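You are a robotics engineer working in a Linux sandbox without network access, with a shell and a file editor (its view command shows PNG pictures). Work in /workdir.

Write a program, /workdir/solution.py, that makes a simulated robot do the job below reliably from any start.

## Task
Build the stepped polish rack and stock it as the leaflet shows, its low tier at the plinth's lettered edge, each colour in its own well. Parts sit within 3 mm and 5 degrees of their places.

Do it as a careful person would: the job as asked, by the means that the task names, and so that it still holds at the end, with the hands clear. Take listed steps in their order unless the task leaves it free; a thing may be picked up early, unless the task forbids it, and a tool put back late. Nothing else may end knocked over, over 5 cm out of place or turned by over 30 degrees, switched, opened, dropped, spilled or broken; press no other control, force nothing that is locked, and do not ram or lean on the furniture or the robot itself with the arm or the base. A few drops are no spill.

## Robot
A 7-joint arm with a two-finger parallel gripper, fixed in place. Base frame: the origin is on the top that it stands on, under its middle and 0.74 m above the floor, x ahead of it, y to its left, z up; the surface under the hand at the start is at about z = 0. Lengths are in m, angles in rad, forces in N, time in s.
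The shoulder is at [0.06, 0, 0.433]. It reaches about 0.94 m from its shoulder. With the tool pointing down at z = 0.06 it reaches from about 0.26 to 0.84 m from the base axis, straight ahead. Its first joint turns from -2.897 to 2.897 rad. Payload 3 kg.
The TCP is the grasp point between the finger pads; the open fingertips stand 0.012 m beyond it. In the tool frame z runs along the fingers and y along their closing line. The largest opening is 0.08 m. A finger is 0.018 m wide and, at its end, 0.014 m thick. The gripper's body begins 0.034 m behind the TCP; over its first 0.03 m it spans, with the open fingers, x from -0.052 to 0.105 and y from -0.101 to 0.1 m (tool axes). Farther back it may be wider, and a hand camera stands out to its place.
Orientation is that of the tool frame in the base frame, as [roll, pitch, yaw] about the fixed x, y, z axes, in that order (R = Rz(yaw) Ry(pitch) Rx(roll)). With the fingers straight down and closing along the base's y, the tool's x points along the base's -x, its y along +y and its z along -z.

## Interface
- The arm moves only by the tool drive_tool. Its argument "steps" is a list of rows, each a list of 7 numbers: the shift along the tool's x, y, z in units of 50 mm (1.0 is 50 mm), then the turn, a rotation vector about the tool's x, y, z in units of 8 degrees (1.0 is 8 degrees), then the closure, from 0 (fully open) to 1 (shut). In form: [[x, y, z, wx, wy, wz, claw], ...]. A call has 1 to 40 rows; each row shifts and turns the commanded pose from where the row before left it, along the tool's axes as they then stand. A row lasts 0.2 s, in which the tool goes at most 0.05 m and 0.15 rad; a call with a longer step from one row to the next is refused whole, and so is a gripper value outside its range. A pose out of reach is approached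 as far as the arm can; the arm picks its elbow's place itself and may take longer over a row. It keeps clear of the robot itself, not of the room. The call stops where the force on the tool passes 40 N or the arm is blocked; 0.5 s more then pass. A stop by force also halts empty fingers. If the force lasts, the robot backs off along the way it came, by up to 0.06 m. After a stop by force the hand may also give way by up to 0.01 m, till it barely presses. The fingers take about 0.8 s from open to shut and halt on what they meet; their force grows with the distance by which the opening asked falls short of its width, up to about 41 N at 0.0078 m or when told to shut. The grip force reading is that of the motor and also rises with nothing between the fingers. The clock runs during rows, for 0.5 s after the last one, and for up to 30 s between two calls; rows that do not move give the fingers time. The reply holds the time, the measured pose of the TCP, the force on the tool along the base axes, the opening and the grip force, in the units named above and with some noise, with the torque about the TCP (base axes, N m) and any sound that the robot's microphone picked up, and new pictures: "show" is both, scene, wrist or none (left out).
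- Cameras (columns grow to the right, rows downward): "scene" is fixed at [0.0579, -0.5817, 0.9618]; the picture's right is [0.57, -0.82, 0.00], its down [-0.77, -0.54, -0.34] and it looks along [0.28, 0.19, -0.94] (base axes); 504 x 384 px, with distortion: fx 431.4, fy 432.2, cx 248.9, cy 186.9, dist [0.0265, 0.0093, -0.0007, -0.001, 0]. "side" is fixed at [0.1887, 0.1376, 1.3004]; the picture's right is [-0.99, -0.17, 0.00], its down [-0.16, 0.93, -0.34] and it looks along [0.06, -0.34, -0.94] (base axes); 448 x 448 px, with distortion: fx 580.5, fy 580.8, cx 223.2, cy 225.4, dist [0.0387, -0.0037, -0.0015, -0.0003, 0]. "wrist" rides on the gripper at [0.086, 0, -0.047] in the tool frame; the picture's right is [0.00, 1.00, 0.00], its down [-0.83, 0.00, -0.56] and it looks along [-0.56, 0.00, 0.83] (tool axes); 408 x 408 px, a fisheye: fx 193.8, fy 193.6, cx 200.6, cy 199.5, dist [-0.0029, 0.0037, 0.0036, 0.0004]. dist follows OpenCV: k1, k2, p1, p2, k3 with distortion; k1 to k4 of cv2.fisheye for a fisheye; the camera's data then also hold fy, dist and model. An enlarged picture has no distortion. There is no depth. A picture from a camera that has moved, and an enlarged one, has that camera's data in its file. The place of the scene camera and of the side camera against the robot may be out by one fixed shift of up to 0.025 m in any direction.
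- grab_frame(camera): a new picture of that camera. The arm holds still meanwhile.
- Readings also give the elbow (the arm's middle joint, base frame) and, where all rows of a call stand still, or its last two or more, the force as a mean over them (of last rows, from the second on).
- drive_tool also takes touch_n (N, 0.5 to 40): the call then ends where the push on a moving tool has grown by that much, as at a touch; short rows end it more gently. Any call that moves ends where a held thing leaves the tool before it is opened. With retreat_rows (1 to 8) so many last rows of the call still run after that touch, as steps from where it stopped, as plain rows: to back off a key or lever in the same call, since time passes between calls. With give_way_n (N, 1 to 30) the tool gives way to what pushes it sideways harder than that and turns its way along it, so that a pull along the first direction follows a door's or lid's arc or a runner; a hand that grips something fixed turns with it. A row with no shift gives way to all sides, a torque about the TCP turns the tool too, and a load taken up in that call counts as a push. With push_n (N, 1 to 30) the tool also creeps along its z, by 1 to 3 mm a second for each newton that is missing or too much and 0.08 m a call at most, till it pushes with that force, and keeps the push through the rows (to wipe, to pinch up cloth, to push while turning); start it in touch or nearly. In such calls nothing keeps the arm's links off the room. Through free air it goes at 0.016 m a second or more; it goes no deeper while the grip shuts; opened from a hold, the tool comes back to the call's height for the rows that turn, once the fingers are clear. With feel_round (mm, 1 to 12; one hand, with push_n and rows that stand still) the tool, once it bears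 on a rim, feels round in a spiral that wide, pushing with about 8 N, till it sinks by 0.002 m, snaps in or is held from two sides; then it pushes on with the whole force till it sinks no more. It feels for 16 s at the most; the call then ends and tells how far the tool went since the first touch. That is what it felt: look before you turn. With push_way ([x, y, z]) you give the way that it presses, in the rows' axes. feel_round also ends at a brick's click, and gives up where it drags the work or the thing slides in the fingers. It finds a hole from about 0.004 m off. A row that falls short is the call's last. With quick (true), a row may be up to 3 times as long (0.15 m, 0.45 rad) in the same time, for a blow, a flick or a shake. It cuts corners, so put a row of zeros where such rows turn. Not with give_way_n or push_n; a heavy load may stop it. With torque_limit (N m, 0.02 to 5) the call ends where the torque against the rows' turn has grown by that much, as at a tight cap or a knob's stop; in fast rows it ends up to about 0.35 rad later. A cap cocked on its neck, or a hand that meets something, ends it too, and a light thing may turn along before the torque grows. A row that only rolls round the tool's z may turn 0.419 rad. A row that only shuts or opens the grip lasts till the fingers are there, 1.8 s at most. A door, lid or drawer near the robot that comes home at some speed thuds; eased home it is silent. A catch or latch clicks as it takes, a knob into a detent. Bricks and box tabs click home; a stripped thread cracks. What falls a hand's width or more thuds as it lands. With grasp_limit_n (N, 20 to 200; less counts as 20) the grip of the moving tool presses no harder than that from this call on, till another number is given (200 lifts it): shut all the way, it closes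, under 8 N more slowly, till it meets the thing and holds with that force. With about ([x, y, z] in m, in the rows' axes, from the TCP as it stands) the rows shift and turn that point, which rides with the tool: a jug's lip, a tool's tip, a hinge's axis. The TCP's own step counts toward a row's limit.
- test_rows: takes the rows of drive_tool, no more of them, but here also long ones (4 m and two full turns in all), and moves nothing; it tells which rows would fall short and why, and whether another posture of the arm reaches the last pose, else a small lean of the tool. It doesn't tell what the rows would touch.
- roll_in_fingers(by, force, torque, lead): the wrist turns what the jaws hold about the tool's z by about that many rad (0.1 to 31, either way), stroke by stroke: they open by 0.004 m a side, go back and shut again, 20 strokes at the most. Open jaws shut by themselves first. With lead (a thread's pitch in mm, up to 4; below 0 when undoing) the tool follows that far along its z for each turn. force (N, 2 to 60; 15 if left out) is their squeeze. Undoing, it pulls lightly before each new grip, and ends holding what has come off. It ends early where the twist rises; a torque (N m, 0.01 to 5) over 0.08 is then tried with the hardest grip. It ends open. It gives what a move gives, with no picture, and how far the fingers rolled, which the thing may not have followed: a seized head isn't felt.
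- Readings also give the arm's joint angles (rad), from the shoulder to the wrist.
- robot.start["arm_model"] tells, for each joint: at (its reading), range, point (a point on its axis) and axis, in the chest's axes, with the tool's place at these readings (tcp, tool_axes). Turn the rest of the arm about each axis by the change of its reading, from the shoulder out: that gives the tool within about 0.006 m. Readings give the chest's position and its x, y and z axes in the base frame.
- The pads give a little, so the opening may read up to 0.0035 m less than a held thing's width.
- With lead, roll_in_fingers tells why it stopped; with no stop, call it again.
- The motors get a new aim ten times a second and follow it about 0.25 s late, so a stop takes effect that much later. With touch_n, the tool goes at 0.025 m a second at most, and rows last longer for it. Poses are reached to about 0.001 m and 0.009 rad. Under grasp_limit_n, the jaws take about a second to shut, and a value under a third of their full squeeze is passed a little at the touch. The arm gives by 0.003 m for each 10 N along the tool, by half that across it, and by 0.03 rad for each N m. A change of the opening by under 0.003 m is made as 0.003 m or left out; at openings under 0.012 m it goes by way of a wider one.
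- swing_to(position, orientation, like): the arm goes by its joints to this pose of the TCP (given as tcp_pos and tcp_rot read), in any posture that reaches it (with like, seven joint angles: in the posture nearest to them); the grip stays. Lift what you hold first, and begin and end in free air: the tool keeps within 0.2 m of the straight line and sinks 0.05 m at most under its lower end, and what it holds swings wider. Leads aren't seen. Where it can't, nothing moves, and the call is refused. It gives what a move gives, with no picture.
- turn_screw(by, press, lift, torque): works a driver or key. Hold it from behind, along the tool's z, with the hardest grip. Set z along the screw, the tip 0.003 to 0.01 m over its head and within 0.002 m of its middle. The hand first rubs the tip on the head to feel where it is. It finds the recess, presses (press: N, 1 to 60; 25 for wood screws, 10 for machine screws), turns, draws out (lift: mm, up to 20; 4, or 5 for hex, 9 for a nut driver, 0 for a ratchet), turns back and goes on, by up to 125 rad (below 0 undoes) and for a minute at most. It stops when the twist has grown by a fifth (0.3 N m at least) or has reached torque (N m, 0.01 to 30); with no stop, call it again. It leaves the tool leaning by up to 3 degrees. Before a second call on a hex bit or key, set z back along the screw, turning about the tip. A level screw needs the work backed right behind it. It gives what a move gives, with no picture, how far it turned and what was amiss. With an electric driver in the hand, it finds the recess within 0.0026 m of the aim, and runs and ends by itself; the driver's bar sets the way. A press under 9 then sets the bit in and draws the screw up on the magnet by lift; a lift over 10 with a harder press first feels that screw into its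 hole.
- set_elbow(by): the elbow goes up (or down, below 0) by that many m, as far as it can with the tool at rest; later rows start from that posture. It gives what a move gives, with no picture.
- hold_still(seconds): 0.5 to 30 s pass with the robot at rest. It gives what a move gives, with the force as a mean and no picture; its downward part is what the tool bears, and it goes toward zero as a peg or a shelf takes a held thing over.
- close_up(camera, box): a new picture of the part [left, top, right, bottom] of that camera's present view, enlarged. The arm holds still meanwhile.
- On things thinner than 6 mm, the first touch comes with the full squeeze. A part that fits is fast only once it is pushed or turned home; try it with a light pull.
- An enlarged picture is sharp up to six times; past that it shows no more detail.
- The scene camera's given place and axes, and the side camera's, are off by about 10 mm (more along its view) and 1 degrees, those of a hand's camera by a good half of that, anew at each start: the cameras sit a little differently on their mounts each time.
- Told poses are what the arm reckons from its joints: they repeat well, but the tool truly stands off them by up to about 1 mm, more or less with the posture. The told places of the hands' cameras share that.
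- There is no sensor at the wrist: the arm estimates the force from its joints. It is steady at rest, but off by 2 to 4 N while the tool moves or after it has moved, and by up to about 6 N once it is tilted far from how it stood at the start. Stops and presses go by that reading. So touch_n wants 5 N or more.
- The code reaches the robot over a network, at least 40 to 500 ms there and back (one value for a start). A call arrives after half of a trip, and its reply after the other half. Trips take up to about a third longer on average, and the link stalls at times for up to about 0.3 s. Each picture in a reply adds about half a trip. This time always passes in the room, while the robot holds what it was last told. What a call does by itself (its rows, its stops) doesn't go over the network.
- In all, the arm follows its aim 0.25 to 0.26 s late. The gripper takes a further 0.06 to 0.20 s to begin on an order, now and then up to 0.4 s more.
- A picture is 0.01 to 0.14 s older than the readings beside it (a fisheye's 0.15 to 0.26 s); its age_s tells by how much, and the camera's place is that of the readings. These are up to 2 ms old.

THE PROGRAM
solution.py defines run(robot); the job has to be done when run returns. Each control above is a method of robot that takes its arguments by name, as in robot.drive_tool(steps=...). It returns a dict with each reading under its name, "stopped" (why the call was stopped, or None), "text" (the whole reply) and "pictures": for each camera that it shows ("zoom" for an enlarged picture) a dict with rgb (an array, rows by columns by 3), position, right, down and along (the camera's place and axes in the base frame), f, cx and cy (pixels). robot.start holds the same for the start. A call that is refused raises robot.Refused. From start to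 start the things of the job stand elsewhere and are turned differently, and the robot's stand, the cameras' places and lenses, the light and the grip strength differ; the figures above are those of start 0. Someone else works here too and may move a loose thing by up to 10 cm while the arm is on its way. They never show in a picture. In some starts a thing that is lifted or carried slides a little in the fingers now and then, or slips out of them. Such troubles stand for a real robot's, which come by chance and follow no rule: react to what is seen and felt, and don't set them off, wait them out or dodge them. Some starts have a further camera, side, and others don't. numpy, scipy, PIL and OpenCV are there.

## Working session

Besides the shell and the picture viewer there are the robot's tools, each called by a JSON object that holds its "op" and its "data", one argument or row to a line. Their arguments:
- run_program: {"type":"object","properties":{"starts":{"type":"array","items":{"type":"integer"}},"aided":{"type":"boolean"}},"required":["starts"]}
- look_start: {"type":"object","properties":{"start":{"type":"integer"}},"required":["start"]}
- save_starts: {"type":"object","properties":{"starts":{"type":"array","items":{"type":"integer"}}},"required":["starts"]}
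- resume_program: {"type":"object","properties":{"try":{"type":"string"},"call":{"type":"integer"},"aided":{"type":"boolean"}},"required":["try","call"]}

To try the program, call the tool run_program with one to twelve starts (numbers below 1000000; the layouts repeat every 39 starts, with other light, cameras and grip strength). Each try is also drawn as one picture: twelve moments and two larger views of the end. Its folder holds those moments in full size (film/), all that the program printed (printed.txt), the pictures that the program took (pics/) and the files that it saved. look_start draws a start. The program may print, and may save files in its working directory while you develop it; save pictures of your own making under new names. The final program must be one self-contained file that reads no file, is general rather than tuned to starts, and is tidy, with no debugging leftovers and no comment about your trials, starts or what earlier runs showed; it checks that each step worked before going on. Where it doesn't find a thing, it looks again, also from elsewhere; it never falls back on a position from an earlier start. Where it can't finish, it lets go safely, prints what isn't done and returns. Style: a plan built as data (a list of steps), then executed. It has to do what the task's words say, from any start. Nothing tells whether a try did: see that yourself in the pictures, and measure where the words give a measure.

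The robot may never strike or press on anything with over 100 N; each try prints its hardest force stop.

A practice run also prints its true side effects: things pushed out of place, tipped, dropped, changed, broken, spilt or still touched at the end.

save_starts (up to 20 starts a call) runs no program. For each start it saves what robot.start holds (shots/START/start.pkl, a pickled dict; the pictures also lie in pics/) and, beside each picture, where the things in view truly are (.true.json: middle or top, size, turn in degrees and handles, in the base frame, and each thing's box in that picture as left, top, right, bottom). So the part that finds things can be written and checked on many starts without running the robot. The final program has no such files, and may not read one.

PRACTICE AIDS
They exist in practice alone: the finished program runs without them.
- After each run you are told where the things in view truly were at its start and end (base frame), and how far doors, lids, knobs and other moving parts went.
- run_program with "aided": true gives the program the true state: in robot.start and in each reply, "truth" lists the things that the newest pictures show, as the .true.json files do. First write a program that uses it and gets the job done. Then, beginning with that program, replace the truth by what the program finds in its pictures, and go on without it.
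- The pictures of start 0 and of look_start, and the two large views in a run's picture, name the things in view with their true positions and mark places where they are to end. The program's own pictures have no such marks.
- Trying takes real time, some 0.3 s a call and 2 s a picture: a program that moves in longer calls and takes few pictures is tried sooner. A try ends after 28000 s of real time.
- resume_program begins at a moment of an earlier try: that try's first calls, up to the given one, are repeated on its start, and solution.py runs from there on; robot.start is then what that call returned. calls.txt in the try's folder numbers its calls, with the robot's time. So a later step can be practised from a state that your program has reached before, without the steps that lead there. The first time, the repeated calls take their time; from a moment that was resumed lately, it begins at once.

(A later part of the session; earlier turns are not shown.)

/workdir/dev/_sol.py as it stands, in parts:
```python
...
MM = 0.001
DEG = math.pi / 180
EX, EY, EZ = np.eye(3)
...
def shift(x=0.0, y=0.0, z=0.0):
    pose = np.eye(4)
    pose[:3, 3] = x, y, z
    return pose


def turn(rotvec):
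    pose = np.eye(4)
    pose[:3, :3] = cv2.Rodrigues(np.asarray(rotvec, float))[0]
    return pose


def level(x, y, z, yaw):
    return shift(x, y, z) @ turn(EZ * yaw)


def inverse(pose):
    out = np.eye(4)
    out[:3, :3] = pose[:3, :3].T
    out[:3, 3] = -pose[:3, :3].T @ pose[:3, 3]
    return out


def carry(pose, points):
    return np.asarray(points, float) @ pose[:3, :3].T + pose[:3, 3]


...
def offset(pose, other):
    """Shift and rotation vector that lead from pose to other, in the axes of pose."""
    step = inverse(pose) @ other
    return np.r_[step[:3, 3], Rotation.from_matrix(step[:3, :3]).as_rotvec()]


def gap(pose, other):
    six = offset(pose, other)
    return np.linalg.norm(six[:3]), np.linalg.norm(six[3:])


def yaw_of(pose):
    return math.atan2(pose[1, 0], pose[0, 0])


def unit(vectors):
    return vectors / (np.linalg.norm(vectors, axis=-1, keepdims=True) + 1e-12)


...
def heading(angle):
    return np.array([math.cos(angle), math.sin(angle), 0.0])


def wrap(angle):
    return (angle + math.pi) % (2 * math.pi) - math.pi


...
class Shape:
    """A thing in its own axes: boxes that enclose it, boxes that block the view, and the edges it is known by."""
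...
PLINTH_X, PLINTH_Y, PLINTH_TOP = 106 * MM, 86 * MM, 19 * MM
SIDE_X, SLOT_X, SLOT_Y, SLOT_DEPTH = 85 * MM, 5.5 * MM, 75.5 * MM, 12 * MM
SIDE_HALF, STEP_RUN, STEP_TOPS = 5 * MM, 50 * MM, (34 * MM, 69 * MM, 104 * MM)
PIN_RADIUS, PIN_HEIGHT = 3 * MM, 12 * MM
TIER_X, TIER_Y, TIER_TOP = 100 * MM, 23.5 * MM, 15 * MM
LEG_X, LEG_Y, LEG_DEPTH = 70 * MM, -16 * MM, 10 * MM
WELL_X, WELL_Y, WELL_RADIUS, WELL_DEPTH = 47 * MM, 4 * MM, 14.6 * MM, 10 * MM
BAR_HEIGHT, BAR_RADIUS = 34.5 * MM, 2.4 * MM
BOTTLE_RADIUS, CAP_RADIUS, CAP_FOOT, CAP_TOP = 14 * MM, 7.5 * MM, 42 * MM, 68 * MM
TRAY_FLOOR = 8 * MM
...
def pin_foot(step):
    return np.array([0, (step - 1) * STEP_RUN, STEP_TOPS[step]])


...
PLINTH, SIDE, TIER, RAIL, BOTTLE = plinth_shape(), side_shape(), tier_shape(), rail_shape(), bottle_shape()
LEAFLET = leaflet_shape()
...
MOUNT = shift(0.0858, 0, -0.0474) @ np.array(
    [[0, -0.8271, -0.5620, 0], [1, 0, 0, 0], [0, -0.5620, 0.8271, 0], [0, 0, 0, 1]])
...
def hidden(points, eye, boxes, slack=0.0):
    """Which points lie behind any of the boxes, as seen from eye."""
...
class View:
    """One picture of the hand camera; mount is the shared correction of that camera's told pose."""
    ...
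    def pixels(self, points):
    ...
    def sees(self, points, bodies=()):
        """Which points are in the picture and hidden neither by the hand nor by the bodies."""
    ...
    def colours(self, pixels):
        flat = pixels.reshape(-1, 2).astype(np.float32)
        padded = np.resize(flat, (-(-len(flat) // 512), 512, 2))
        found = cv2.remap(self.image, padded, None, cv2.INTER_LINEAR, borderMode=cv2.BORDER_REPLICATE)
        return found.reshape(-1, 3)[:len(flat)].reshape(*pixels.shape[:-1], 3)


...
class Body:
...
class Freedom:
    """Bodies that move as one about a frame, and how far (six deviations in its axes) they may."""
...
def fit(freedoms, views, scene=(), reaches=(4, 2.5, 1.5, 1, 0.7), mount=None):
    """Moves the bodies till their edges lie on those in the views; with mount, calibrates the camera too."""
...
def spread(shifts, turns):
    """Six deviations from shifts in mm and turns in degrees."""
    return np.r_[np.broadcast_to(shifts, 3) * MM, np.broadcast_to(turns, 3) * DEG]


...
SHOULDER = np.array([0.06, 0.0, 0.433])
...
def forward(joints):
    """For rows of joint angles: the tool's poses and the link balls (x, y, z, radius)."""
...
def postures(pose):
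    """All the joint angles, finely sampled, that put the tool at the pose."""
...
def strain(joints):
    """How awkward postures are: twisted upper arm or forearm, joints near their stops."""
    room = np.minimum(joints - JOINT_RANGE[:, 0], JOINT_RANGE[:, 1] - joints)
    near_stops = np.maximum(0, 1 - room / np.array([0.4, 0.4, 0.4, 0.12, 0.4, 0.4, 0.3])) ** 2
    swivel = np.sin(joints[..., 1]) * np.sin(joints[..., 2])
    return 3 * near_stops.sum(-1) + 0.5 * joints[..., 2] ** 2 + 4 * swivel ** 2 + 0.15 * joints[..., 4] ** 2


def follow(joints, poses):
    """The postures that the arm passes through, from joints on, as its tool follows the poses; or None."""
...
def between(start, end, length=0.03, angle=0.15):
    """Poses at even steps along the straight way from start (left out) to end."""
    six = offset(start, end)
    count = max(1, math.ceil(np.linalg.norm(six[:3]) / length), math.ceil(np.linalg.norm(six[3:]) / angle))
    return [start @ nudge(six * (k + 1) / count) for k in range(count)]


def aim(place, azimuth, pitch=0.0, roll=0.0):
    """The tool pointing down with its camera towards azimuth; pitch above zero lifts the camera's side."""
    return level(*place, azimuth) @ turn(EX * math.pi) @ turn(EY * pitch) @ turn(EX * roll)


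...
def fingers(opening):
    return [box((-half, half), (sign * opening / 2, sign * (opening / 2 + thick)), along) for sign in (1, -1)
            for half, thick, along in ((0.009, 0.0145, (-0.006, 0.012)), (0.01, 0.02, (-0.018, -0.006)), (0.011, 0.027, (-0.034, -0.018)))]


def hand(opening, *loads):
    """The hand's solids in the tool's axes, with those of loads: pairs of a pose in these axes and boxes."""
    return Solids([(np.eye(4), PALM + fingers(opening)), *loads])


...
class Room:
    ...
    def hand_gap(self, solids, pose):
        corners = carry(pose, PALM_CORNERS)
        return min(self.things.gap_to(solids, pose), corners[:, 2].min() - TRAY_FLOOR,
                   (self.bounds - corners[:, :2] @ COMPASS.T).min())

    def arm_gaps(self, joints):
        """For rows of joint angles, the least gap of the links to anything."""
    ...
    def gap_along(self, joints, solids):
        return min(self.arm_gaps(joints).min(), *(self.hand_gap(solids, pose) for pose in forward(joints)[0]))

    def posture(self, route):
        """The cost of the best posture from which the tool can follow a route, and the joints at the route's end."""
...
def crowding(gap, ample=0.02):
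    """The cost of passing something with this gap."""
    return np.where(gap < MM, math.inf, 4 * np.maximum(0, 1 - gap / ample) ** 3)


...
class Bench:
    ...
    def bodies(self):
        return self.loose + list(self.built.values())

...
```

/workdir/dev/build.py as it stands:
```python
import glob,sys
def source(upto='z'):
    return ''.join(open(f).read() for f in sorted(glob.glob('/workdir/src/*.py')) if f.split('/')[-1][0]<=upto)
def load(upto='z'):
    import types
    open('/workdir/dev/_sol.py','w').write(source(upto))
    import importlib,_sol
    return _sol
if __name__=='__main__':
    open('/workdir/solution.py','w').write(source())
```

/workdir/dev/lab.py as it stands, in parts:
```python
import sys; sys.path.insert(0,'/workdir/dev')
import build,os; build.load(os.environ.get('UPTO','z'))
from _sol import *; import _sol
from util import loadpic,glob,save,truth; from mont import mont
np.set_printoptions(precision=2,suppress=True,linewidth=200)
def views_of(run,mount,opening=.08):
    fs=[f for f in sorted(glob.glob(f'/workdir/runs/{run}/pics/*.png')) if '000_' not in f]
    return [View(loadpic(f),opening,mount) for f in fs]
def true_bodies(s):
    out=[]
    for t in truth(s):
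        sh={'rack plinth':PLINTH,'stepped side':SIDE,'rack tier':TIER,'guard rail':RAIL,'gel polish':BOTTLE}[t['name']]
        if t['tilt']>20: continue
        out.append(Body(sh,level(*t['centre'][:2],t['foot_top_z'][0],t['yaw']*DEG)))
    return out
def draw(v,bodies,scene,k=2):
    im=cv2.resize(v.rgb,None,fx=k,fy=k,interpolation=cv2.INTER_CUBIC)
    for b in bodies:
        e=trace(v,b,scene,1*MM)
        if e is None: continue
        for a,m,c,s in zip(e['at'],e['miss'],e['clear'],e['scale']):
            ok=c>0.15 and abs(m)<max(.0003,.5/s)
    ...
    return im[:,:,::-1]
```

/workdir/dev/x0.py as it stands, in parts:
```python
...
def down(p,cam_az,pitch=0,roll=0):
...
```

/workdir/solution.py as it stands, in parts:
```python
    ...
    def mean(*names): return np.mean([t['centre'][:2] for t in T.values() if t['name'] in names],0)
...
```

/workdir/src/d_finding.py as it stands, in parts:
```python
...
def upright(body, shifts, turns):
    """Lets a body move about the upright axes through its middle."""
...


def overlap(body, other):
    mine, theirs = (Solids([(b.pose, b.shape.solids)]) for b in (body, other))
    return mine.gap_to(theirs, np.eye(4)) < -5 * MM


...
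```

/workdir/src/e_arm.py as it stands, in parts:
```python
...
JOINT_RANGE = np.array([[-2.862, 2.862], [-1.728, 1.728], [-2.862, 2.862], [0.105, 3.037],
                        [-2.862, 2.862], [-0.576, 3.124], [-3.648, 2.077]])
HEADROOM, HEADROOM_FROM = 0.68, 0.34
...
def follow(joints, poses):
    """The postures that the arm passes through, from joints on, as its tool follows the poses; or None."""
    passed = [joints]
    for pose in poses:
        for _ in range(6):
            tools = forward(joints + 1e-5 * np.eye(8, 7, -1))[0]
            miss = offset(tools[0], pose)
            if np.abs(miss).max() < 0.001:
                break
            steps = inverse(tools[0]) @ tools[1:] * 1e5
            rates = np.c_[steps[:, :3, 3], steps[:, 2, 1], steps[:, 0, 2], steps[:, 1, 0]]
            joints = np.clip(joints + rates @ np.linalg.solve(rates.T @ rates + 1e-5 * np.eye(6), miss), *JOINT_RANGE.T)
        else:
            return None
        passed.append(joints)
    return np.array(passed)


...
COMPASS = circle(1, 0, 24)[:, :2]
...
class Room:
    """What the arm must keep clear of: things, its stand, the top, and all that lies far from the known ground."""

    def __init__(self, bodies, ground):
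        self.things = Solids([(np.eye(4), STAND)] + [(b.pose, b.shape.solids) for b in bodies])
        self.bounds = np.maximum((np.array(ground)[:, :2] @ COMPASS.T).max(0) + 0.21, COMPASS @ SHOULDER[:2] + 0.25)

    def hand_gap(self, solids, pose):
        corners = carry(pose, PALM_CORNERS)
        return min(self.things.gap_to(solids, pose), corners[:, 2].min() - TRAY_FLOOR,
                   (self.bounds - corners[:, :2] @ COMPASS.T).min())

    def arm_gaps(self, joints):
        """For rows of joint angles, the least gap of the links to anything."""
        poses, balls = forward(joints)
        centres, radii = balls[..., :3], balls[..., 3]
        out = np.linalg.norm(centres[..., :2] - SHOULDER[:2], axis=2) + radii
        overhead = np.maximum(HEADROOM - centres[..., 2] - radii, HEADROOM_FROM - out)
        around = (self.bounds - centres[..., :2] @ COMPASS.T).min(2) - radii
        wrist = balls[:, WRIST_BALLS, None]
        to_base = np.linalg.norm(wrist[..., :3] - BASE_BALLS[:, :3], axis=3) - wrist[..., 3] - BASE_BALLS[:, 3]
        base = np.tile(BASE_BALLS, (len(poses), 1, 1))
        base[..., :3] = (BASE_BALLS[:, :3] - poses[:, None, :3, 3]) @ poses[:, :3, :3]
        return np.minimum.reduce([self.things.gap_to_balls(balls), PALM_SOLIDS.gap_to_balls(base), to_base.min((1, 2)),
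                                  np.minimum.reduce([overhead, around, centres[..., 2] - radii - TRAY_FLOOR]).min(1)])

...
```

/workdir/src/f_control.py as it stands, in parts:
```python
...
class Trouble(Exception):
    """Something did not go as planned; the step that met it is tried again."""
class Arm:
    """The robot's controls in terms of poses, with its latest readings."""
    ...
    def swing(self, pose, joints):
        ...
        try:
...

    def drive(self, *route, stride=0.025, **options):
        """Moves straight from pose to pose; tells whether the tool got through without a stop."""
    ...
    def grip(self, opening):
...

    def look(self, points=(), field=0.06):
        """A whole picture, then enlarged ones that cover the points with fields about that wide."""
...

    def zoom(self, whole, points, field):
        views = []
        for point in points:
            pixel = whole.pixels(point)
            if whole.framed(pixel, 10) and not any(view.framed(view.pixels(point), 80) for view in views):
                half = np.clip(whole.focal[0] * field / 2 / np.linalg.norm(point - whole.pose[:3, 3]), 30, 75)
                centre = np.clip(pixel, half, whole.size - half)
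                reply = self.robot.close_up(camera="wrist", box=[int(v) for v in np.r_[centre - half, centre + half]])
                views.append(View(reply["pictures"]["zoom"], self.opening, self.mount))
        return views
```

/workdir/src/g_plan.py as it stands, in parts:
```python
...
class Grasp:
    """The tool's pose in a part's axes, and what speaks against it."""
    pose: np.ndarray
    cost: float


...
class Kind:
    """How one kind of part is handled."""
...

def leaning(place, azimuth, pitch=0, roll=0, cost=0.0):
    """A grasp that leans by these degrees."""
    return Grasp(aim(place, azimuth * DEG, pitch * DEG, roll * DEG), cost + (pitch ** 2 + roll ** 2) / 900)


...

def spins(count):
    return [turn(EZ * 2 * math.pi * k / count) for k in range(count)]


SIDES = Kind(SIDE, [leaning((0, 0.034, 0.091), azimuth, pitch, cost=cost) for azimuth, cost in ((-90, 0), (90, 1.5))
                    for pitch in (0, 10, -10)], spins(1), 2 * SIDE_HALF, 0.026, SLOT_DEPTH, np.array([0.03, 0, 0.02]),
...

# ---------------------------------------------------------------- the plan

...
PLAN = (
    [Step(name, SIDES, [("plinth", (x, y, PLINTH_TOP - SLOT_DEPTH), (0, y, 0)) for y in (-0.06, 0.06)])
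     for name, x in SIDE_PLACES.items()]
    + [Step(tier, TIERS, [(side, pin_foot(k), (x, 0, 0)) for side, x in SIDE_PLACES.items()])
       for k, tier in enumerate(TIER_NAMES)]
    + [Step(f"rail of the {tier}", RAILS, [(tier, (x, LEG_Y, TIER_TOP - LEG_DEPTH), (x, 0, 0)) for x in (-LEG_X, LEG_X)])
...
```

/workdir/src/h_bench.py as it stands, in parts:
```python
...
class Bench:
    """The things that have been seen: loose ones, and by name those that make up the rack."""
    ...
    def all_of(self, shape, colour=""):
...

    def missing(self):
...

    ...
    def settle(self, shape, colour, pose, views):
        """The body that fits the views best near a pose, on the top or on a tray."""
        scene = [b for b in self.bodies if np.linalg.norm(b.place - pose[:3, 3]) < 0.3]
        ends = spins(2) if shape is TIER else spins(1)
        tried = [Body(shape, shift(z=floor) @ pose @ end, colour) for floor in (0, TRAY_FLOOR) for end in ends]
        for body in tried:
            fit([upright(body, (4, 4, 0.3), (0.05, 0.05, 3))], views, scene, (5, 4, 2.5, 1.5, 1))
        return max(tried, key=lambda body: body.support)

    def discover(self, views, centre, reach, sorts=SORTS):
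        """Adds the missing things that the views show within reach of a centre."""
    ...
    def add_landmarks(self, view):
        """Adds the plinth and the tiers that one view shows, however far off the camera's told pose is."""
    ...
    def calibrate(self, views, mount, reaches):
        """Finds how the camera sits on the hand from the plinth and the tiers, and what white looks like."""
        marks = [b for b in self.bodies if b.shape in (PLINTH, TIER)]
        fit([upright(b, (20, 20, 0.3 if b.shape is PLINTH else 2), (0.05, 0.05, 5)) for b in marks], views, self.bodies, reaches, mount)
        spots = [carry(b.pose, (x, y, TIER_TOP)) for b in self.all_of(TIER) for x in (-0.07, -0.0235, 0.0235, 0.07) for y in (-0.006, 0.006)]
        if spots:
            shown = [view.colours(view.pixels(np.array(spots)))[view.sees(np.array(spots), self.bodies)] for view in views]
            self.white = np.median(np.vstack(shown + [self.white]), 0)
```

```bash
cd /workdir && python3 - <<'E'
s=open('src/g_plan.py').read()
s=s.replace('''    """The tool's pose in a part's axes, and what speaks against it."""
    pose: np.ndarray
    cost: float
''','''    """The tool's pose in a part's axes and what speaks against it; a rough grasp serves only to set the part down."""
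    pose: np.ndarray
    cost: float
    rough: bool
''')
a=s.index('def leaning('); b=s.index('def spins(')
s=s[:a]+'''def leaning(place, azimuth, pitch=0, roll=0, deep=0.0, cost=0.0):
    """A grasp that leans by these degrees, with the place so deep beyond the TCP."""
    pose = aim(place, azimuth * DEG, pitch * DEG, roll * DEG) @ shift(z=-deep)
    return Grasp(pose, cost + (pitch ** 2 + roll ** 2) / 900, pitch < -12)


'''+s[b:]
a=s.index('SIDES = Kind('); b=s.index('# ---------------------------------------------------------------- the plan')
s=s[:a]+'''SIDES = Kind(SIDE, twins=spins(1), width=2 * SIDE_HALF, opening=0.026, depth=SLOT_DEPTH, hover=(0.03, 0, 0.02),
             marks=[pin_foot(0), pin_foot(1)],
             grasps=[leaning((0, 0.034, 0.091), azimuth, pitch, cost=cost)
                     for azimuth, cost in ((-90, 0), (90, 1.5)) for pitch in (0, 10, -10)])
TIERS = Kind(TIER, twins=spins(1), width=0.067, opening=0.078, depth=PIN_HEIGHT, hover=(0, 0, 0.04),
             marks=[(x, 0, TIER_TOP) for x in (-0.075, 0.075)],
             grasps=[leaning((0, WELL_Y, TIER_TOP - (7 - abs(pitch) / 12) * MM), azimuth, pitch, deep=12 * MM)
                     for azimuth in (-90, 90) for pitch in (0, 8, -8, -15, -20, -25, -30)])
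RAILS = Kind(RAIL, twins=spins(2), width=2 * BAR_RADIUS, opening=0.016, depth=LEG_DEPTH, hover=(0, 0, 0.02),
             marks=[(x, 0, 0.02) for x in (-LEG_X, LEG_X)],
             grasps=[leaning((x * MM, 0, BAR_HEIGHT), 0, 0, roll, deep=4 * MM, cost=(x / 40) ** 2)
                     for x in range(-45, 46, 15) for roll in (0, 4, -4, 8, -8, 12, -12, 16, -16, 22, -22, 30, -30)])
BOTTLES = Kind(BOTTLE, twins=spins(24), width=2 * CAP_RADIUS, opening=0.028, depth=WELL_DEPTH, hover=(0, 0, 0.02),
               marks=[(0, 0, 0.034)],
               grasps=[leaning((0, 0, 0.057), 0, pitch) for pitch in (0, 15, -10, -25, -35, -45)])


'''+s[b:]
open('src/g_plan.py','w').write(s)
s=open('src/h_bench.py').read()
s=s.replace('''        marks = [b for b in self.bodies if b.shape in (PLINTH, TIER)]
''','''        marks = [b for b in self.bodies if b.shape in (PLINTH, TIER)]
        for body in marks:
            body.pose = level(*body.pose[:2, 3], 0 if body.shape is PLINTH else TRAY_FLOOR, yaw_of(body.pose))
''')
s=s.replace('''        tried = [Body(shape, shift(z=floor) @ pose @ end, colour) for floor in (0, TRAY_FLOOR) for end in ends]''','''        floors = [TRAY_FLOOR] if shape is RAIL and pose[2, 2] > 0.9 else [0, TRAY_FLOOR]
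        tried = [Body(shape, shift(z=floor - underside(shape, pose)) @ pose @ end, colour) for floor in floors for end in ends]''')
open('src/h_bench.py','w').write(s)
s=open('src/d_finding.py').read()
s=s.replace('''def overlap(''','''def underside(shape, pose):
    """The height of what a shape rests on in this pose."""
    rest = max(shape.rests, key=lambda rest: rest[2, :3] @ pose[2, :3])
    return carry(pose, shape.middle)[2] - carry(rest, shape.middle)[2]


def overlap(''')
open('src/d_finding.py','w').write(s)
E
cat > src/i_routes.py <<'E'


# ---------------------------------------------------------------- choosing grasps, routes and viewpoints

@dataclass(eq=False)
class Leg:
    """One end of a transfer: the part's pose there, the tool's way out as shifts, and the joints at its end."""
    pose: np.ndarray
    way: list
    cost: float
    joints: np.ndarray = None


@dataclass(eq=False)
class Transfer:
    part: Body
    grasp: Grasp
    take: Leg
    put: Leg


def along(way, pose):
    return [shift(*step) @ pose for step in way]


def legs(kind, grasp, poses, ways, room):
    """The legs that the hand has room for, the cheapest first."""
    bare, laden = hand(kind.opening), hand(kind.width, (inverse(grasp.pose), kind.shape.solids))
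    found = []
    for pose in poses:
        tool = pose @ grasp.pose
        if tool[2, 2] > -0.5 or (carry(tool, Shape("fingers", fingers(kind.opening)).corners)[:, 2] < underside(kind.shape, pose)).any():
            continue
        at_part = crowding(room.hand_gap(bare, tool))
        for extra, way in ways if at_part < math.inf else []:
            route = along(way, tool)
            passed = between(route[1], route[-1], 0.02)
            cost = extra + max(at_part, crowding(min(room.hand_gap(laden, p) for p in passed), 0.008))
            found.append(Leg(pose, way, cost))
            if cost <= extra + at_part:
                break
    return sorted((leg for leg in found if leg.cost < math.inf), key=lambda leg: leg.cost)


def best_leg(options, grasp, room):
    """The leg that is cheapest once the arm's posture counts too, or None."""
    best = None
    for leg in options:
        if best is not None and leg.cost >= best.cost:
            break
        cost, joints = room.posture(along(leg.way, leg.pose @ grasp.pose))
        if leg.cost + cost < (best.cost if best else math.inf):
            best = Leg(leg.pose, leg.way, leg.cost + cost, joints)
    return best


def ways_out(kind, place):
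    """Straight up, or up a little and then away from the robot; each with its cost."""
    up, outward = (kind.depth + 0.008) * EZ, unit((place - SHOULDER) * (1, 1, 0))
    return [(cost, [0 * up, up, up + step]) for cost, step in
            ((0, 0.05 * EZ), (0.5, 0.05 * EZ + 0.04 * outward), (1, 0.035 * EZ + 0.08 * outward))]


def best_transfer(bench, kind, parts, targets, put_way, rough):
    """The cheapest way to bring one of the parts to one of the target poses, or None."""
    targets = [target @ twin for target in targets for twin in kind.twins]
    options = []
    for part in parts:
        room = bench.room(part)
        for grasp in kind.grasps:
            if rough or not grasp.rough:
                takes = legs(kind, grasp, [part.pose @ twin for twin in kind.twins], ways_out(kind, part.place), room)
                puts = legs(kind, grasp, targets, [(0, put_way)], room) if takes else []
                if puts:
                    options.append((grasp.cost + takes[0].cost + puts[0].cost, part, grasp, takes, puts, room))
    best, least = None, math.inf
    for bound, part, grasp, takes, puts, room in sorted(options, key=lambda option: option[0]):
        if bound >= least:
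            break
        take = best_leg(takes, grasp, room)
        put = best_leg(puts, grasp, room) if take else None
        if put and grasp.cost + take.cost + put.cost < least:
            best, least = Transfer(part, grasp, take, put), grasp.cost + take.cost + put.cost
    return best, least


def passage(room, solids, start, start_joints, end, end_joints):
    """The lowest roomy passage between two poses: its gap, the poses at which the swing begins and ends, and its last joints."""
    def rises(pose, joints):
        found = [(0.0, pose, joints)]
        near = min(room.gap_along(joints[None], solids), 0.01)
        for height in (0.03, 0.06, 0.1, 0.14, 0.19, 0.25):
            passed = follow(found[-1][2], between(found[-1][1], shift(z=height) @ pose))
            if passed is None or room.gap_along(passed, solids) < near - MM:
                break
            found.append((height, shift(z=height) @ pose, passed[-1]))
        return found

    best = (-math.inf,)
    pairs = itertools.product(rises(start, start_joints), rises(end, end_joints))
    for (_, here, first), (_, there, last) in sorted(pairs, key=lambda pair: pair[0][0] + pair[1][0]):
        passed = np.linspace(first, last, 2 + int(np.abs(last - first).max() / 0.05))
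        clear = room.arm_gaps(passed).min() + 0.01
        for pose in forward(passed)[0]:
            if clear > best[0]:
                clear = min(clear, room.hand_gap(solids, pose))
        if clear > best[0]:
            best = (clear, here, there, last)
        if clear > 0.025:
            break
    return best


def viewpoint(room, solids, target, eyes, screens):
    """The best tool pose and joints from which the camera, at one of the eyes (cost, place), sees the target; or None."""
    options = []
    for (extra, eye), azimuth, pitch in itertools.product(eyes, range(0, 360, 20), (0, 20, -20)):
        tool = aim((0, 0, 0), azimuth * DEG, pitch * DEG)
        tool[:3, 3] = eye - carry(tool, MOUNT[:3, 3])
        sight = unit(carry(inverse(tool @ MOUNT), target))
        if sight[2] > 0.75 and sight[1] < 0.2 and not any(
                hidden(carry(inverse(b.pose), [target]), carry(inverse(b.pose), eye), b.shape.screens, MM)[0] for b in screens):
            options.append((extra + 4 * (1 - sight[2]) + (pitch / 40) ** 2 + crowding(room.hand_gap(solids, tool) - 0.01), tool))
    best, least = None, math.inf
    for cost, tool in sorted(options, key=lambda option: option[0]):
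        if cost >= least:
            break
        strained, joints = room.posture([tool])
        if cost + strained < least:
            best, least = (tool, joints), cost + strained
    return best
E
cat > src/j_job.py <<'E'


# ---------------------------------------------------------------- the job

def lettering(plinth, sign, views):
    """How much more upright strokes show in the middle of one of the plinth's long faces than beside it."""
    xs, zs = np.arange(-0.04, 0.04, 0.2 * MM), np.arange(0.005, 0.0145, 0.5 * MM)
    points = carry(plinth.pose, np.stack(np.meshgrid(xs, [sign * PLINTH_Y], zs), -1)[0])
    view = views[-1]
    face = np.log(view.colours(view.pixels(points)).mean(2) + 8)
    strokes = (ndimage.gaussian_filter(face, (1.5, 2)) - ndimage.gaussian_filter(face, (10, 2))) ** 2
    seen = view.sees(points.reshape(-1, 3)).reshape(face.shape).all(1)
    middle, beside = seen & (np.abs(xs) < 0.012), seen & (np.abs(xs) > 0.022)
    return math.sqrt(strokes[middle].mean() / strokes[beside].mean()) if min(middle.sum(), beside.sum()) > 40 else None


class Job:
    def __init__(self, robot):
        self.arm, self.bench = Arm(robot), Bench()
        self.bench.ground.append(self.arm.pose[:3, 3])
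        self.held, self.grip = None, None

    # ---- getting about

    def solids(self):
        loads = [(self.grip, self.held.shape.solids)] if self.held else []
        return hand(self.arm.opening, *loads)

    def travel(self, pose, joints):
        clear, here, there, last = passage(self.bench.room(self.held), self.solids(), self.arm.goal, self.arm.joints, pose, joints)
        if clear < 0.004:
            raise Trouble("no clear way for the arm")
        if not ((gap(self.arm.goal, here)[0] < MM or self.arm.drive(here)) and self.arm.swing(there, last)
                and (gap(there, pose)[0] < MM or self.arm.drive(pose))):
            raise Trouble(f"stopped on the way: {self.arm.stopped}")

    def overlook(self, place, height=0.32):
        """Takes the camera high over a place and looks down."""
        azimuth, radius = math.atan2(*(place - SHOULDER)[1::-1]), np.linalg.norm((place - SHOULDER)[:2])
        spot = SHOULDER * (1, 1, 0) + np.clip(radius, 0.33, 0.6) * heading(azimuth) + height * EZ
        pose = aim(spot, azimuth + math.pi, 20 * DEG)
        joints = self.bench.room(self.held).posture([pose])[1]
        if joints is None:
            raise Trouble("no posture for looking down there")
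        self.travel(pose, joints)
        return self.arm.look()

    # ---- looking round

    def survey(self):
        bench, views, visited = self.bench, [], []
        place = bench.ground[0]
        while place is not None:
            visited.append(place)
            views += self.overlook(place)
            bench.loose = [b for b in bench.loose if b.shape in (PLINTH, TIER)]
            bench.add_landmarks(views[-1])
            bench.calibrate(views, self.arm.mount, (12, 12, 8, 6, 4, 3, 2, 1.5, 1))
            bench.discover(views, np.mean(visited, 0), 0.7)
            bench.ground += [b.place for b in bench.bodies if b.shape in (PLINTH, TIER)]
            place = self.next_outlook(visited)
        return views

    def next_outlook(self, visited):
        def remoteness(place):
            return min(np.linalg.norm((place - other)[:2]) for other in visited)

        places = [b.place for b in self.bench.bodies if b.shape is not LEAFLET]
        for group in ([PLINTH], [TIER, SIDE], [RAIL, BOTTLE]):
            known = [b.place for b in self.bench.bodies if b.shape in group]
            if known and remoteness(np.median(known, 0)) > 0.12 and len(visited) < 6:
                self.bench.ground.append(np.median(known, 0))
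                return np.median(known, 0)
        if self.bench.missing():
            fan = [SHOULDER * (1, 1, 0) + radius * heading(azimuth * DEG) for radius in (0.33, 0.5) for azimuth in range(-105, 106, 15)]
            fan = [p for p in fan if remoteness(p) > 0.15 and min(np.linalg.norm((p - q)[:2]) for q in places + visited[:1]) < 0.2]
            return min(fan, key=remoteness, default=None) if len(visited) < 9 else None
        return None

    def find_front(self, views):
        """Turns the plinth's axes so that its lettered face is the front."""
        bench = self.bench
        plinth = bench.all_of(PLINTH)[0]
        marks = {}
        for sign in (-1, 1):
            face = carry(plinth.pose, (0, sign * PLINTH_Y, PLINTH_TOP / 2))
            eyes = [(cost + abs(x) * 5, carry(plinth.pose, (x, sign * (PLINTH_Y + out), up))) for x in (0, -0.06, 0.06)
                    for cost, out, up in ((0, 0.09, 0.17), (0.3, 0.11, 0.22), (0.6, 0.06, 0.16), (1.2, 0.06, 0.21), (2, 0.04, 0.16))]
            spot = viewpoint(bench.room(), self.solids(), face, eyes, [b for b in bench.bodies if b is not plinth])
            if spot:
                self.travel(*spot)
                seen = self.arm.look([face], 0.09)
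                views += seen
                bench.calibrate(views, self.arm.mount, (6, 4, 3, 2, 1.5, 1, 0.7))
                marks[sign] = lettering(plinth, sign, seen)
        print("lettering", marks)
        votes = sum(sign * math.log(mark / 1.8) for sign, mark in marks.items() if mark)
        if votes > 0:
            plinth.pose = plinth.pose @ turn(EZ * math.pi)
        bench.loose = [b for b in bench.loose if b.shape in (PLINTH, TIER)]
        bench.discover(views, plinth.place, 0.7)
        bench.loose.remove(plinth)
        bench.built["plinth"] = plinth
        bench.ground += [point for b in bench.bodies if b.shape is not LEAFLET for point in carry(b.pose, b.shape.corners)]

    # ---- taking and putting

    def take(self, kind, transfer):
        arm, bench, part, grasp = self.arm, self.bench, transfer.part, transfer.grasp
        part.pose = transfer.take.pose
        if abs(arm.opening - kind.opening) > 0.002:
            arm.grip(kind.opening)
        self.travel(along(transfer.take.way, part.pose @ grasp.pose)[-1], transfer.take.joints)
        views = arm.look(carry(part.pose, kind.marks), 0.08)
        fit([upright(part, (4, 4, 0.3), (0.05, 0.05, 3))], views, bench.bodies, (6, 4, 2.5, 1.5, 1))
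        if part.support < 0.4:
            raise Trouble("the part is not where it was")
        route = along(transfer.take.way, part.pose @ grasp.pose)
        if not arm.drive(route[2], route[1]):
            raise Trouble(f"stopped over the part: {arm.stopped}")
        views += arm.look(carry(part.pose, kind.marks), 0.07)
        fit([upright(part, (2, 2, 1), (0.05, 0.05, 1))], views, bench.bodies, (2, 1.5, 1, 0.7))
        route = along(transfer.take.way, part.pose @ grasp.pose)
        if not arm.drive(route[0], stride=0.005, touch_n=10):
            raise Trouble(f"the fingers met something: {arm.stopped}")
        arm.grip(0)
        if not -0.005 < arm.opening - kind.width < 0.004:
            raise Trouble(f"the fingers closed to {arm.opening:.4f} m")
        self.held, self.grip = part, inverse(grasp.pose)
        bench.vacated.append(Body(part.shape, part.pose))
        if not (arm.drive(route[1], stride=0.006) and arm.drive(route[2])):
            raise Trouble(f"stopped while lifting: {arm.stopped}")

    def measure_grip(self, views):
        """Finds how the part sits between the fingers."""
        part = self.held
        part.pose = views[0].tool @ self.grip
        fit([Freedom([part], views[0].tool, spread((1.5, 0.5, 1.5), (0.5, 2, 0.4)))], views, self.bench.bodies, (4, 2.5, 1.5, 1, 0.7))
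        self.grip = inverse(views[0].tool) @ part.pose

    def measure_rack(self, views, hosts):
        bench = self.bench
        rack = list(bench.built.values())
        fit([Freedom(rack, bench.built["plinth"].pose, spread((3, 3, 0.5), (0.1, 0.1, 2)))], views, bench.bodies, (4, 2.5, 1.5, 1))
        fit([upright(bench.built[name], 0.5, (0.2, 0.2, 0.3)) for name in hosts], views, bench.bodies, (1.5, 1, 0.7, 0.7))

    def insert(self, step, transfer):
        arm, bench, kind, part = self.arm, self.bench, step.kind, self.held
        twin = inverse(bench.seat(step)) @ transfer.put.pose
        hosts = list(dict.fromkeys(host for host, _, _ in step.mates))
        self.travel(along(transfer.put.way, transfer.put.pose @ transfer.grasp.pose)[-1], transfer.put.joints)
        views = arm.look()
        mouths = [carry(bench.built[host].pose, point) + kind.depth * EZ for host, point, _ in step.mates]
        views += arm.zoom(views[0], list(carry(views[0].tool @ self.grip, kind.marks)) + mouths, 0.07)
        self.measure_grip(views)
        self.measure_rack(views, hosts)
        goal = bench.seat(step) @ twin @ inverse(self.grip)
        over = shift(z=kind.depth + 0.012) @ goal
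        aimed = over
        arm.drive(shift(z=max(0, arm.goal[2, 3] - over[2, 3])) @ over, over, stride=0.01)
        for height in (0.007, 0.003):
            tool = arm.peek().tool
            aimed = shift(z=kind.depth + height) @ goal
            arm.drive(aimed, stride=0.003)
        tool = arm.peek().tool
        arm.drive(shift(z=-0.008) @ goal, stride=0.003, touch_n=8)
        tool = arm.peek().tool
        print("  seated at", np.round(offset(goal, tool) * 1000, 1), arm.stopped)
        part.pose = tool @ self.grip
        arm.grip(kind.opening)
        self.held = None
        bench.loose.remove(part)
        bench.built[step.name] = part
        arm.drive(shift(z=0.025) @ arm.goal, stride=0.008)
        arm.drive(shift(z=0.03) @ arm.goal)
        views = arm.look(carry(part.pose, kind.marks), 0.08)
        self.measure_rack(views, hosts)
        fit([upright(part, 1, 1)], views, bench.bodies, (3, 2, 1.5, 1, 0.7))
        print("  stands at", np.round(offset(bench.seat(step) @ twin, part.pose) * 1000, 1), round(part.support, 2))

    def set_down(self, kind, transfer):
        arm, part = self.arm, self.held
        route = along(transfer.put.way, transfer.put.pose @ transfer.grasp.pose)
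        self.travel(route[-1], transfer.put.joints)
        views = arm.look()
        views += arm.zoom(views[0], carry(views[0].tool @ self.grip, kind.marks), 0.08)
        self.measure_grip(views)
        goal = transfer.put.pose @ inverse(self.grip)
        arm.drive(shift(z=0.008) @ goal)
        arm.drive(shift(z=-0.01) @ goal, stride=0.003, touch_n=6)
        part.pose = shift(z=arm.pose[2, 3] - goal[2, 3]) @ transfer.put.pose
        part.pose = transfer.put.pose
        arm.grip(kind.opening)
        self.held = None
        arm.drive(shift(z=0.025) @ arm.goal, stride=0.008)
        arm.drive(shift(z=0.03) @ arm.goal)

    def perform(self, step):
        bench, kind = self.bench, step.kind
        for _ in range(3):
            parts = [b for b in bench.loose if b.shape is kind.shape and b.colour == step.colour]
            seat = bench.seat(step)
            up = (kind.depth + 0.008) * EZ
            hover = seat[:3, :3] @ (np.array(kind.hover) * (-np.sign(step.mates[0][1][0]), 1, 1)) + kind.depth * EZ
            transfer, cost = best_transfer(bench, kind, parts, [seat], [0 * up, up, hover], rough=False)
            if transfer:
                self.take(kind, transfer)
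                self.insert(step, transfer)
                return
            spots = [b.pose for b in bench.vacated if b.shape is kind.shape and b.pose[2, 2] > 0.9 and kind is TIERS]
            spots += [level(*b.place[:2], underside(b.shape, b.pose), 0) for b in parts if b.pose[2, 2] < 0.9]
            transfer, cost = best_transfer(bench, kind, parts, spots, [0 * up, up, up + 0.03 * EZ], rough=True)
            if not transfer:
                raise Trouble("no way to take the part")
            self.take(kind, transfer)
            self.set_down(kind, transfer)


def run(robot):
    job = Job(robot)
    job.find_front(job.survey())
    for step in PLAN:
        print(step.name)
        job.perform(step)
E
python3 - <<'E'
s=open('/workdir/src/f_control.py').read()
s=s.replace('''    def zoom(self''','''    def peek(self):
        """A view of the fingers' surroundings; its camera data tell the tool's pose more finely than the readings."""
        return View(self.robot.close_up(camera="wrist", box=[130, 160, 270, 300])["pictures"]["zoom"], self.opening, self.mount)

    def zoom(self''')
open('/workdir/src/f_control.py','w').write(s)
E
cat > dev/t11.py <<'E'
from lab import *
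import time
def bench_for(s):
    B=Bench(); T=true_bodies(s); pl=[b for b in T if b.shape is PLINTH][0]
    B.built['plinth']=pl; B.loose=[b for b in T if b is not pl]
    cols=iter("red orange yellow green teal blue purple pink black".split())
    for b in B.loose:
        if b.shape is BOTTLE: b.colour=next(cols)
    rot=s in (10,21,28,30)
    r=[b for b in T if b.shape is RAIL]; far=max(r,key=lambda b:b.place[0])
    B.loose.append(Body(LEAFLET,(level(.49,.21,.004,-45*DEG) if rot else level(.505,far.place[1]+.08,.004,-90*DEG))@LEAFLET.rests[0]))
    B.ground+=[p for b in T for p in carry(b.pose,b.shape.corners)]
    return B
def simulate(s,steps=PLAN,verbose=False):
    B=bench_for(s); out=[]; t0=time.time(); last=None; worst=1
    for step in steps:
        kind=step.kind
        for _ in range(2):
            parts=[b for b in B.loose if b.shape is kind.shape and b.colour==step.colour]
            if not parts: break
            seat=B.seat(step); up=(kind.depth+.008)*EZ
            hover=seat[:3,:3]@(np.array(kind.hover)*(-np.sign(step.mates[0][1][0]),1,1))+kind.depth*EZ
            tr,c=best_transfer(B,kind,parts,[seat],[0*up,up,hover],False); relay=tr is None
            if relay:
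                spots=[b.pose for b in B.vacated if b.shape is kind.shape]
                tr,c=best_transfer(B,kind,parts,spots,[0*up,up,up+.03*EZ],True)
                if tr is None:
                    out.append(step.name[:3]+':FAIL'); p=parts[0]; p.pose=seat; B.loose.remove(p); B.built[step.name]=p; break
            g=tr.grasp.pose; lean=math.degrees(math.acos(-g[2,2]))
            room=B.room(tr.part)
            hg=[room.hand_gap(hand(kind.opening),l.pose@g)*1000 for l in (tr.take,tr.put)]
            a,b=(along(l.way,l.pose@g)[-1] for l in (tr.take,tr.put))
            c1=passage(room,hand(kind.width,(inverse(g),kind.shape.solids)),a,tr.take.joints,b,tr.put.joints)[0]
            c2=passage(B.room(),hand(kind.opening),*last,a,tr.take.joints)[0] if last else 1
            last=(shift(z=.03)@b,follow(tr.put.joints,[shift(z=.03)@b])[-1]); worst=min(worst,c1,c2)
            if c>3 or relay or min(hg)<8 or min(c1,c2)<.015 or verbose: out.append('%s%s:%.1f/%d°/%d,%d/%d'%('R-' if relay else '',step.name[:3] if kind is not RAILS else 'r'+step.name[12],c,round(lean),*hg,min(c1,c2)*1000))
            B.vacated.append(Body(kind.shape,tr.part.pose)); tr.part.pose=tr.put.pose
            if not relay:
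                B.loose.remove(tr.part); B.built[step.name]=tr.part; break
    print(s,'%.0fs'%(time.time()-t0),' '.join(out),flush=True)
if __name__=='__main__':
    for s in map(int,sys.argv[1:]): simulate(s,verbose=len(sys.argv)<3)
E
python3 dev/t11.py 0; python3 dev/t11.py 1 2 6 10
```

```text
0 12s lef:FAIL rig:FAIL low:FAIL mid:FAIL top:0.7/8°/39,22/40 rai:FAIL rm:3.3/0°/7,11/-24 rt:0.8/8°/9,15/-22 red:5.4/15°/50,11/-27 ora:4.3/10°/36,4/-26 yel:5.9/10°/16,3/-25 gre:5.6/10°/12,10/-51 tea:1.8/0°/22,5/-23 blu:1.6/0°/22,5/-24 pur:0.6/10°/50,10/-24Traceback (most recent call last):
  File "/workdir/dev/t11.py", line 42, in <module>
    for s in map(int,sys.argv[1:]): simulate(s,verbose=len(sys.argv)<3)
                                    ~~~~~~~~^^^^^^^^^^^^^^^^^^^^^^^^^^^
  File "/workdir/dev/t11.py", line 35, in simulate
    last=(shift(z=.03)@b,follow(tr.put.joints,[shift(z=.03)@b])[-1]); worst=min(worst,c1,c2)
                         ~~~~~~~~~~~~~~~~~~~~~~~~~~~~~~~~~~~~~~^^^^
TypeError: 'NoneType' object is not subscriptable
```

```bash
cd /workdir && cat > dev/t12.py <<'E'
from t11 import *
B=bench_for(0); step=PLAN[0]; kind=step.kind
for part in B.all_of(SIDE):
    room=B.room(part)
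    for g in kind.grasps[::3]:
        T=part.pose@g.pose
        L=legs(kind,g,[part.pose],ways_out(kind,part.place),room)
        print('take',room.hand_gap(hand(kind.opening),T),[l.cost for l in L], room.posture([T]))
        seat=B.seat(step); T=seat@g.pose; up=.02*EZ
        L=legs(kind,g,[seat],[(0,[0*up,up,up+.02*EZ])],room)
        print('put',room.hand_gap(hand(kind.opening),T),[l.cost for l in L], room.posture([T]))
        Q=postures(T); Q=Q[np.argsort(strain(Q))][:3]; print(Q,room.arm_gaps(Q))
E
python3 dev/t12.py
```

```text
take 0.005039340344354767 [np.float64(1.674257425748088)] (np.float64(0.00043578291815426785), array([-0.23,  0.39, -0.  ,  2.82, -0.01, -0.06,  1.38]))
put 0.05 [np.float64(0.0)] (np.float64(0.9588821176508906), array([-0.48,  0.58, -0.43,  2.4 ,  0.86,  0.3 ,  1.63]))
[[-0.67  0.54 -0.27  2.43  0.64  0.23  1.79]
 [-0.66  0.54 -0.28  2.43  0.65  0.24  1.78]
 [-0.68  0.54 -0.26  2.43  0.63  0.23  1.8 ]] [0. 0. 0.]
take 0.00503934034435477 [np.float64(1.6742574257480873)] (np.float64(0.00043128232923088106), array([-0.23,  0.39, -0.  ,  2.82, -0.  , -0.06, -1.77]))
put 0.05 [np.float64(0.0)] (np.float64(0.681750609188624), array([-0.39,  0.61, -0.51,  2.39,  0.97,  0.35, -1.58]))
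[[-1.05  0.51 -0.    2.47  0.    0.17 -0.88]
 [-1.06  0.51  0.    2.47 -0.01  0.17 -0.87]
 [-1.04  0.51 -0.    2.47  0.01  0.17 -0.89]] [-0. -0. -0.]
take 0.0050393403443547355 [np.float64(1.6742574257480984)] (np.float64(1.116923662700023), array([ 0.71,  0.6 , -0.66,  2.55,  1.31,  0.37,  0.45]))
put 0.05 [np.float64(0.0)] (np.float64(0.9588821176508906), array([-0.48,  0.58, -0.43,  2.4 ,  0.86,  0.3 ,  1.63]))
[[-0.67  0.54 -0.27  2.43  0.64  0.23  1.79]
 [-0.66  0.54 -0.28  2.43  0.65  0.24  1.78]
 [-0.68  0.54 -0.26  2.43  0.63  0.23  1.8 ]] [0. 0. 0.]
take 0.005039340344354732 [np.float64(1.6742574257481)] (np.float64(1.2623073110463043), array([-1.09,  0.59,  0.63,  2.55, -1.29,  0.35, -0.81]))
put 0.05 [np.float64(0.0)] (np.float64(0.681750609188624), array([-0.39,  0.61, -0.51,  2.39,  0.97,  0.35, -1.58]))
[[-1.05  0.51 -0.    2.47  0.    0.17 -0.88]
 [-1.06  0.51  0.    2.47 -0.01  0.17 -0.87]
 [-1.04  0.51 -0.    2.47  0.01  0.17 -0.89]] [-0. -0. -0.]
```

```bash
cd /workdir && python3 - <<'E'
s=open('src/e_arm.py').read()
s=s.replace('''        self.bounds = np.maximum((np.array(ground)[:, :2] @ COMPASS.T).max(0) + 0.21, COMPASS @ SHOULDER[:2] + 0.25)
''','''        self.bounds = np.maximum((np.array(ground)[:, :2] @ COMPASS.T).max(0) + 0.21, COMPASS @ SHOULDER[:2] + 0.25)
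        self.eaves = COMPASS, COMPASS @ SHOULDER[:2] + HEADROOM_FROM
        for leaflet in (b for b in bodies if b.shape is LEAFLET):
            back = unit(leaflet.pose[:2, 1])[None]
            self.eaves = back, back @ leaflet.pose[:2, 3] - 0.1
''')
s=s.replace('''        out = np.linalg.norm(centres[..., :2] - SHOULDER[:2], axis=2) + radii
        overhead = np.maximum(HEADROOM - centres[..., 2] - radii, HEADROOM_FROM - out)
''','''        overhead = np.maximum(HEADROOM - centres[..., 2], (self.eaves[1] - centres[..., :2] @ self.eaves[0].T).min(2)) - radii
''')
s=s.replace('''    """What the arm must keep clear of: things, its stand, the top, and all that lies far from the known ground."""''','''    """What the arm must keep clear of: things, its stand, the top, all that lies far from the known ground,
    and whatever hangs overhead along the wall behind the leaflet."""''')
s=s.replace('''        for _ in range(6):
            tools''','''        for _ in range(10):
            tools''')
s=s.replace('''            joints = np.clip(joints + rates @ np.linalg.solve(rates.T @ rates + 1e-5 * np.eye(6), miss), *JOINT_RANGE.T)
''','''            for _ in range(2):
                wanted = joints + rates @ np.linalg.solve(rates.T @ rates + 1e-5 * np.eye(6), miss)
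                rates[(wanted < JOINT_RANGE[:, 0]) | (wanted > JOINT_RANGE[:, 1])] = 0
            joints = np.clip(wanted, *JOINT_RANGE.T)
''')
open('src/e_arm.py','w').write(s)
E
sed -i 's/last=(shift(z=.03)@b,follow(tr.put.joints,\[shift(z=.03)@b\])\[-1\])/last=(b,tr.put.joints)/' dev/t11.py
python3 dev/t11.py 0; python3 dev/t11.py 1 2 6 10
```

```text
0 8s lef:2.1/10°/5,50/31 rig:0.5/0°/50,50/33 low:2.3/8°/39,13/28 mid:3.2/0°/38,13/25 top:7.1/8°/2,22/21 rl:2.7/12°/3,12/31 rm:0.3/12°/15,14/36 rt:0.7/8°/9,15/25 red:0.9/10°/50,11/29 ora:1.9/15°/34,5/25 yel:1.8/0°/22,5/32 gre:0.6/10°/18,10/25 tea:1.6/0°/22,5/30 blu:1.6/0°/22,5/31 pur:0.6/10°/50,10/32
1 10s lef:2.3/10°/4,19/28 low:3.1/0°/38,13/25 R-top:6.9/20°/3,16/25 rl:5.0/12°/3,10/26 ora:2.3/0°/22,5/-14 yel:2.0/15°/22,5/0 tea:1.9/15°/18,5/29 blu:1.9/15°/21,5/29
2 6s lef:1.7/0°/5,50/32 top:4.3/8°/3,22/27 rl:2.7/12°/3,12/25 ora:1.6/0°/39,5/35 yel:1.6/0°/26,5/27 tea:1.6/0°/26,5/35 blu:1.6/0°/23,5/32
6 13s lef:2.0/10°/5,15/26 low:3.2/0°/38,13/29 mid:4.0/8°/35,14/10 R-top:2.2/20°/10,16/17 rai:FAIL rm:2.5/4°/5,14/-13 rt:2.4/12°/5,11/15 red:2.4/0°/14,8/2 ora:3.1/0°/20,5/21 yel:2.5/0°/17,5/30 tea:2.8/10°/18,5/32 blu:2.7/10°/18,5/30
10 8s lef:FAIL low:FAIL rl:6.7/8°/3,1/13 rm:1.3/8°/11,15/-8 ora:2.8/0°/18,5/-1 yel:3.2/15°/15,5/4 tea:1.8/10°/18,5/30 blu:1.8/10°/18,5/32
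```

```bash
cd /workdir && cat > dev/wrap.py <<'E'
"""dev only: logging around the built program"""
import sys,time,traceback,pickle,os; sys.path.insert(0,'/workdir/dev')
import builtins,numpy as np,cv2,re
def make(S,after=None):
    log=open('log.txt','w')
    def say(*a): print(*a,file=log,flush=True)
    np.set_printoptions(precision=2,suppress=True,linewidth=220)
    S.print=say
    class R:
        def __init__(s,r): s._r=r; s.start=r.start; s.Refused=r.Refused; s.n=0; s.truth=None; s.clock=0
        def __getattr__(s,name):
            def call(**kw):
                s.n+=1; r=getattr(s._r,name)(**kw)
                if 'truth' in r: s.truth=r['truth']
                s.clock=r.get('clock',s.clock)
                for p in r.get('pictures',{}).values(): p['n']=s.n
                snd=re.findall(r'(?im)^.*(?:sound|heard|click|thud).*$',r.get('text',''))
                if r.get('stopped') or snd: say('   #%d %s t=%.0f F=%s w=%s %s %s'%(s.n,name,s.clock,r.get('force'),r.get('gripper_width'),(r.get('stopped') or '')[:150],snd))
                return r
            return call
    init=S.View.__init__
    def vinit(self,picture,*a): init(self,picture,*a); self.n=picture.get('n',0)
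    S.View.__init__=vinit
    fit=S.fit; FITS=[]; cur={}
    def lfit(freedoms,views,scene=(),reaches=(4,2.5,1.5,1,0.7),mount=None):
        who=sys._getframe(1).f_code.co_name
        before=[(b.shape.name,b.colour,b.pose.copy()) for f in freedoms for b in f.bodies]
        fit(freedoms,views,scene,reaches,mount)
        if who in('settle','add_landmarks'): return
        say('   fit %s #%d:'%(who,views[-1].n),' | '.join('%s %s %s'%(f.bodies[0].shape.name,np.round(f.moved*1000,1),' '.join('%.2f'%b.support for b in f.bodies)) for f in freedoms[:1 if mount else 9]),('mount %s'%(S.offset(np.eye(4),mount.pose)*1000)) if mount else '')
        FITS.append(dict(who=who,views=[(v.n,v.pose,v.tool,v.hand,v.mount.pose) for v in views],before=before,after=[(b.shape.name,b.colour,b.pose.copy()) for f in freedoms for b in f.bodies],scene=[(b.shape.name,b.colour,b.pose.copy()) for b in scene]))
        pickle.dump(FITS,open('fits.pkl','wb'))
    S.fit=lfit
    def around(cls,name,f):
        if not hasattr(cls,name): return
        g=getattr(cls,name)
        def h(self,*a,**k):
            f(self,*a,**k); return g(self,*a,**k)
        setattr(cls,name,h)
    def ontake(job,kind,tr):
        g=tr.grasp.pose; say('  take #%d t=%.0f'%(job.arm.robot.n,job.arm.robot.clock),tr.part.shape.name,tr.part.place*1000,'tool z',g[:3,2],'at',g[:3,3]*1000,'cost %.1f %.1f'%(tr.take.cost,tr.put.cost),tr.take.joints)
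        b=job.bench; pickle.dump(dict(loose=[(x.shape.name,x.colour,x.pose) for x in b.loose],built={k:(x.shape.name,x.colour,x.pose) for k,x in b.built.items()},white=b.white,ground=b.ground,mount=job.arm.mount.pose,vacated=[(x.shape.name,x.colour,x.pose) for x in b.vacated],goal=job.arm.goal,claw=job.arm.claw),open('state_%04d.pkl'%job.arm.robot.n,'wb'))
    around(S.Job,'take',ontake)
    def run(robot):
        t=time.time(); r=R(robot)
        try: (after or S.run)(r)
        except Exception: say(traceback.format_exc()); print('EXC',traceback.format_exc()[-200:])
        say('real %.0f s'%(time.time()-t))
    return run,say
def load():
    import build,types
    S=types.ModuleType('_sol'); sys.modules['_sol']=S
    src=build.source(); open('program.py','w').write(src); exec(compile(src,'program.py','exec'),S.__dict__); return S
E
cat > dev/devsol.py <<'E'
import sys; sys.path.insert(0,'/workdir/dev')
import wrap
def run(robot):
    S=wrap.load(); wrap.make(S)[0](robot)
E
cp dev/devsol.py solution.py
```

```text
(no output)
```

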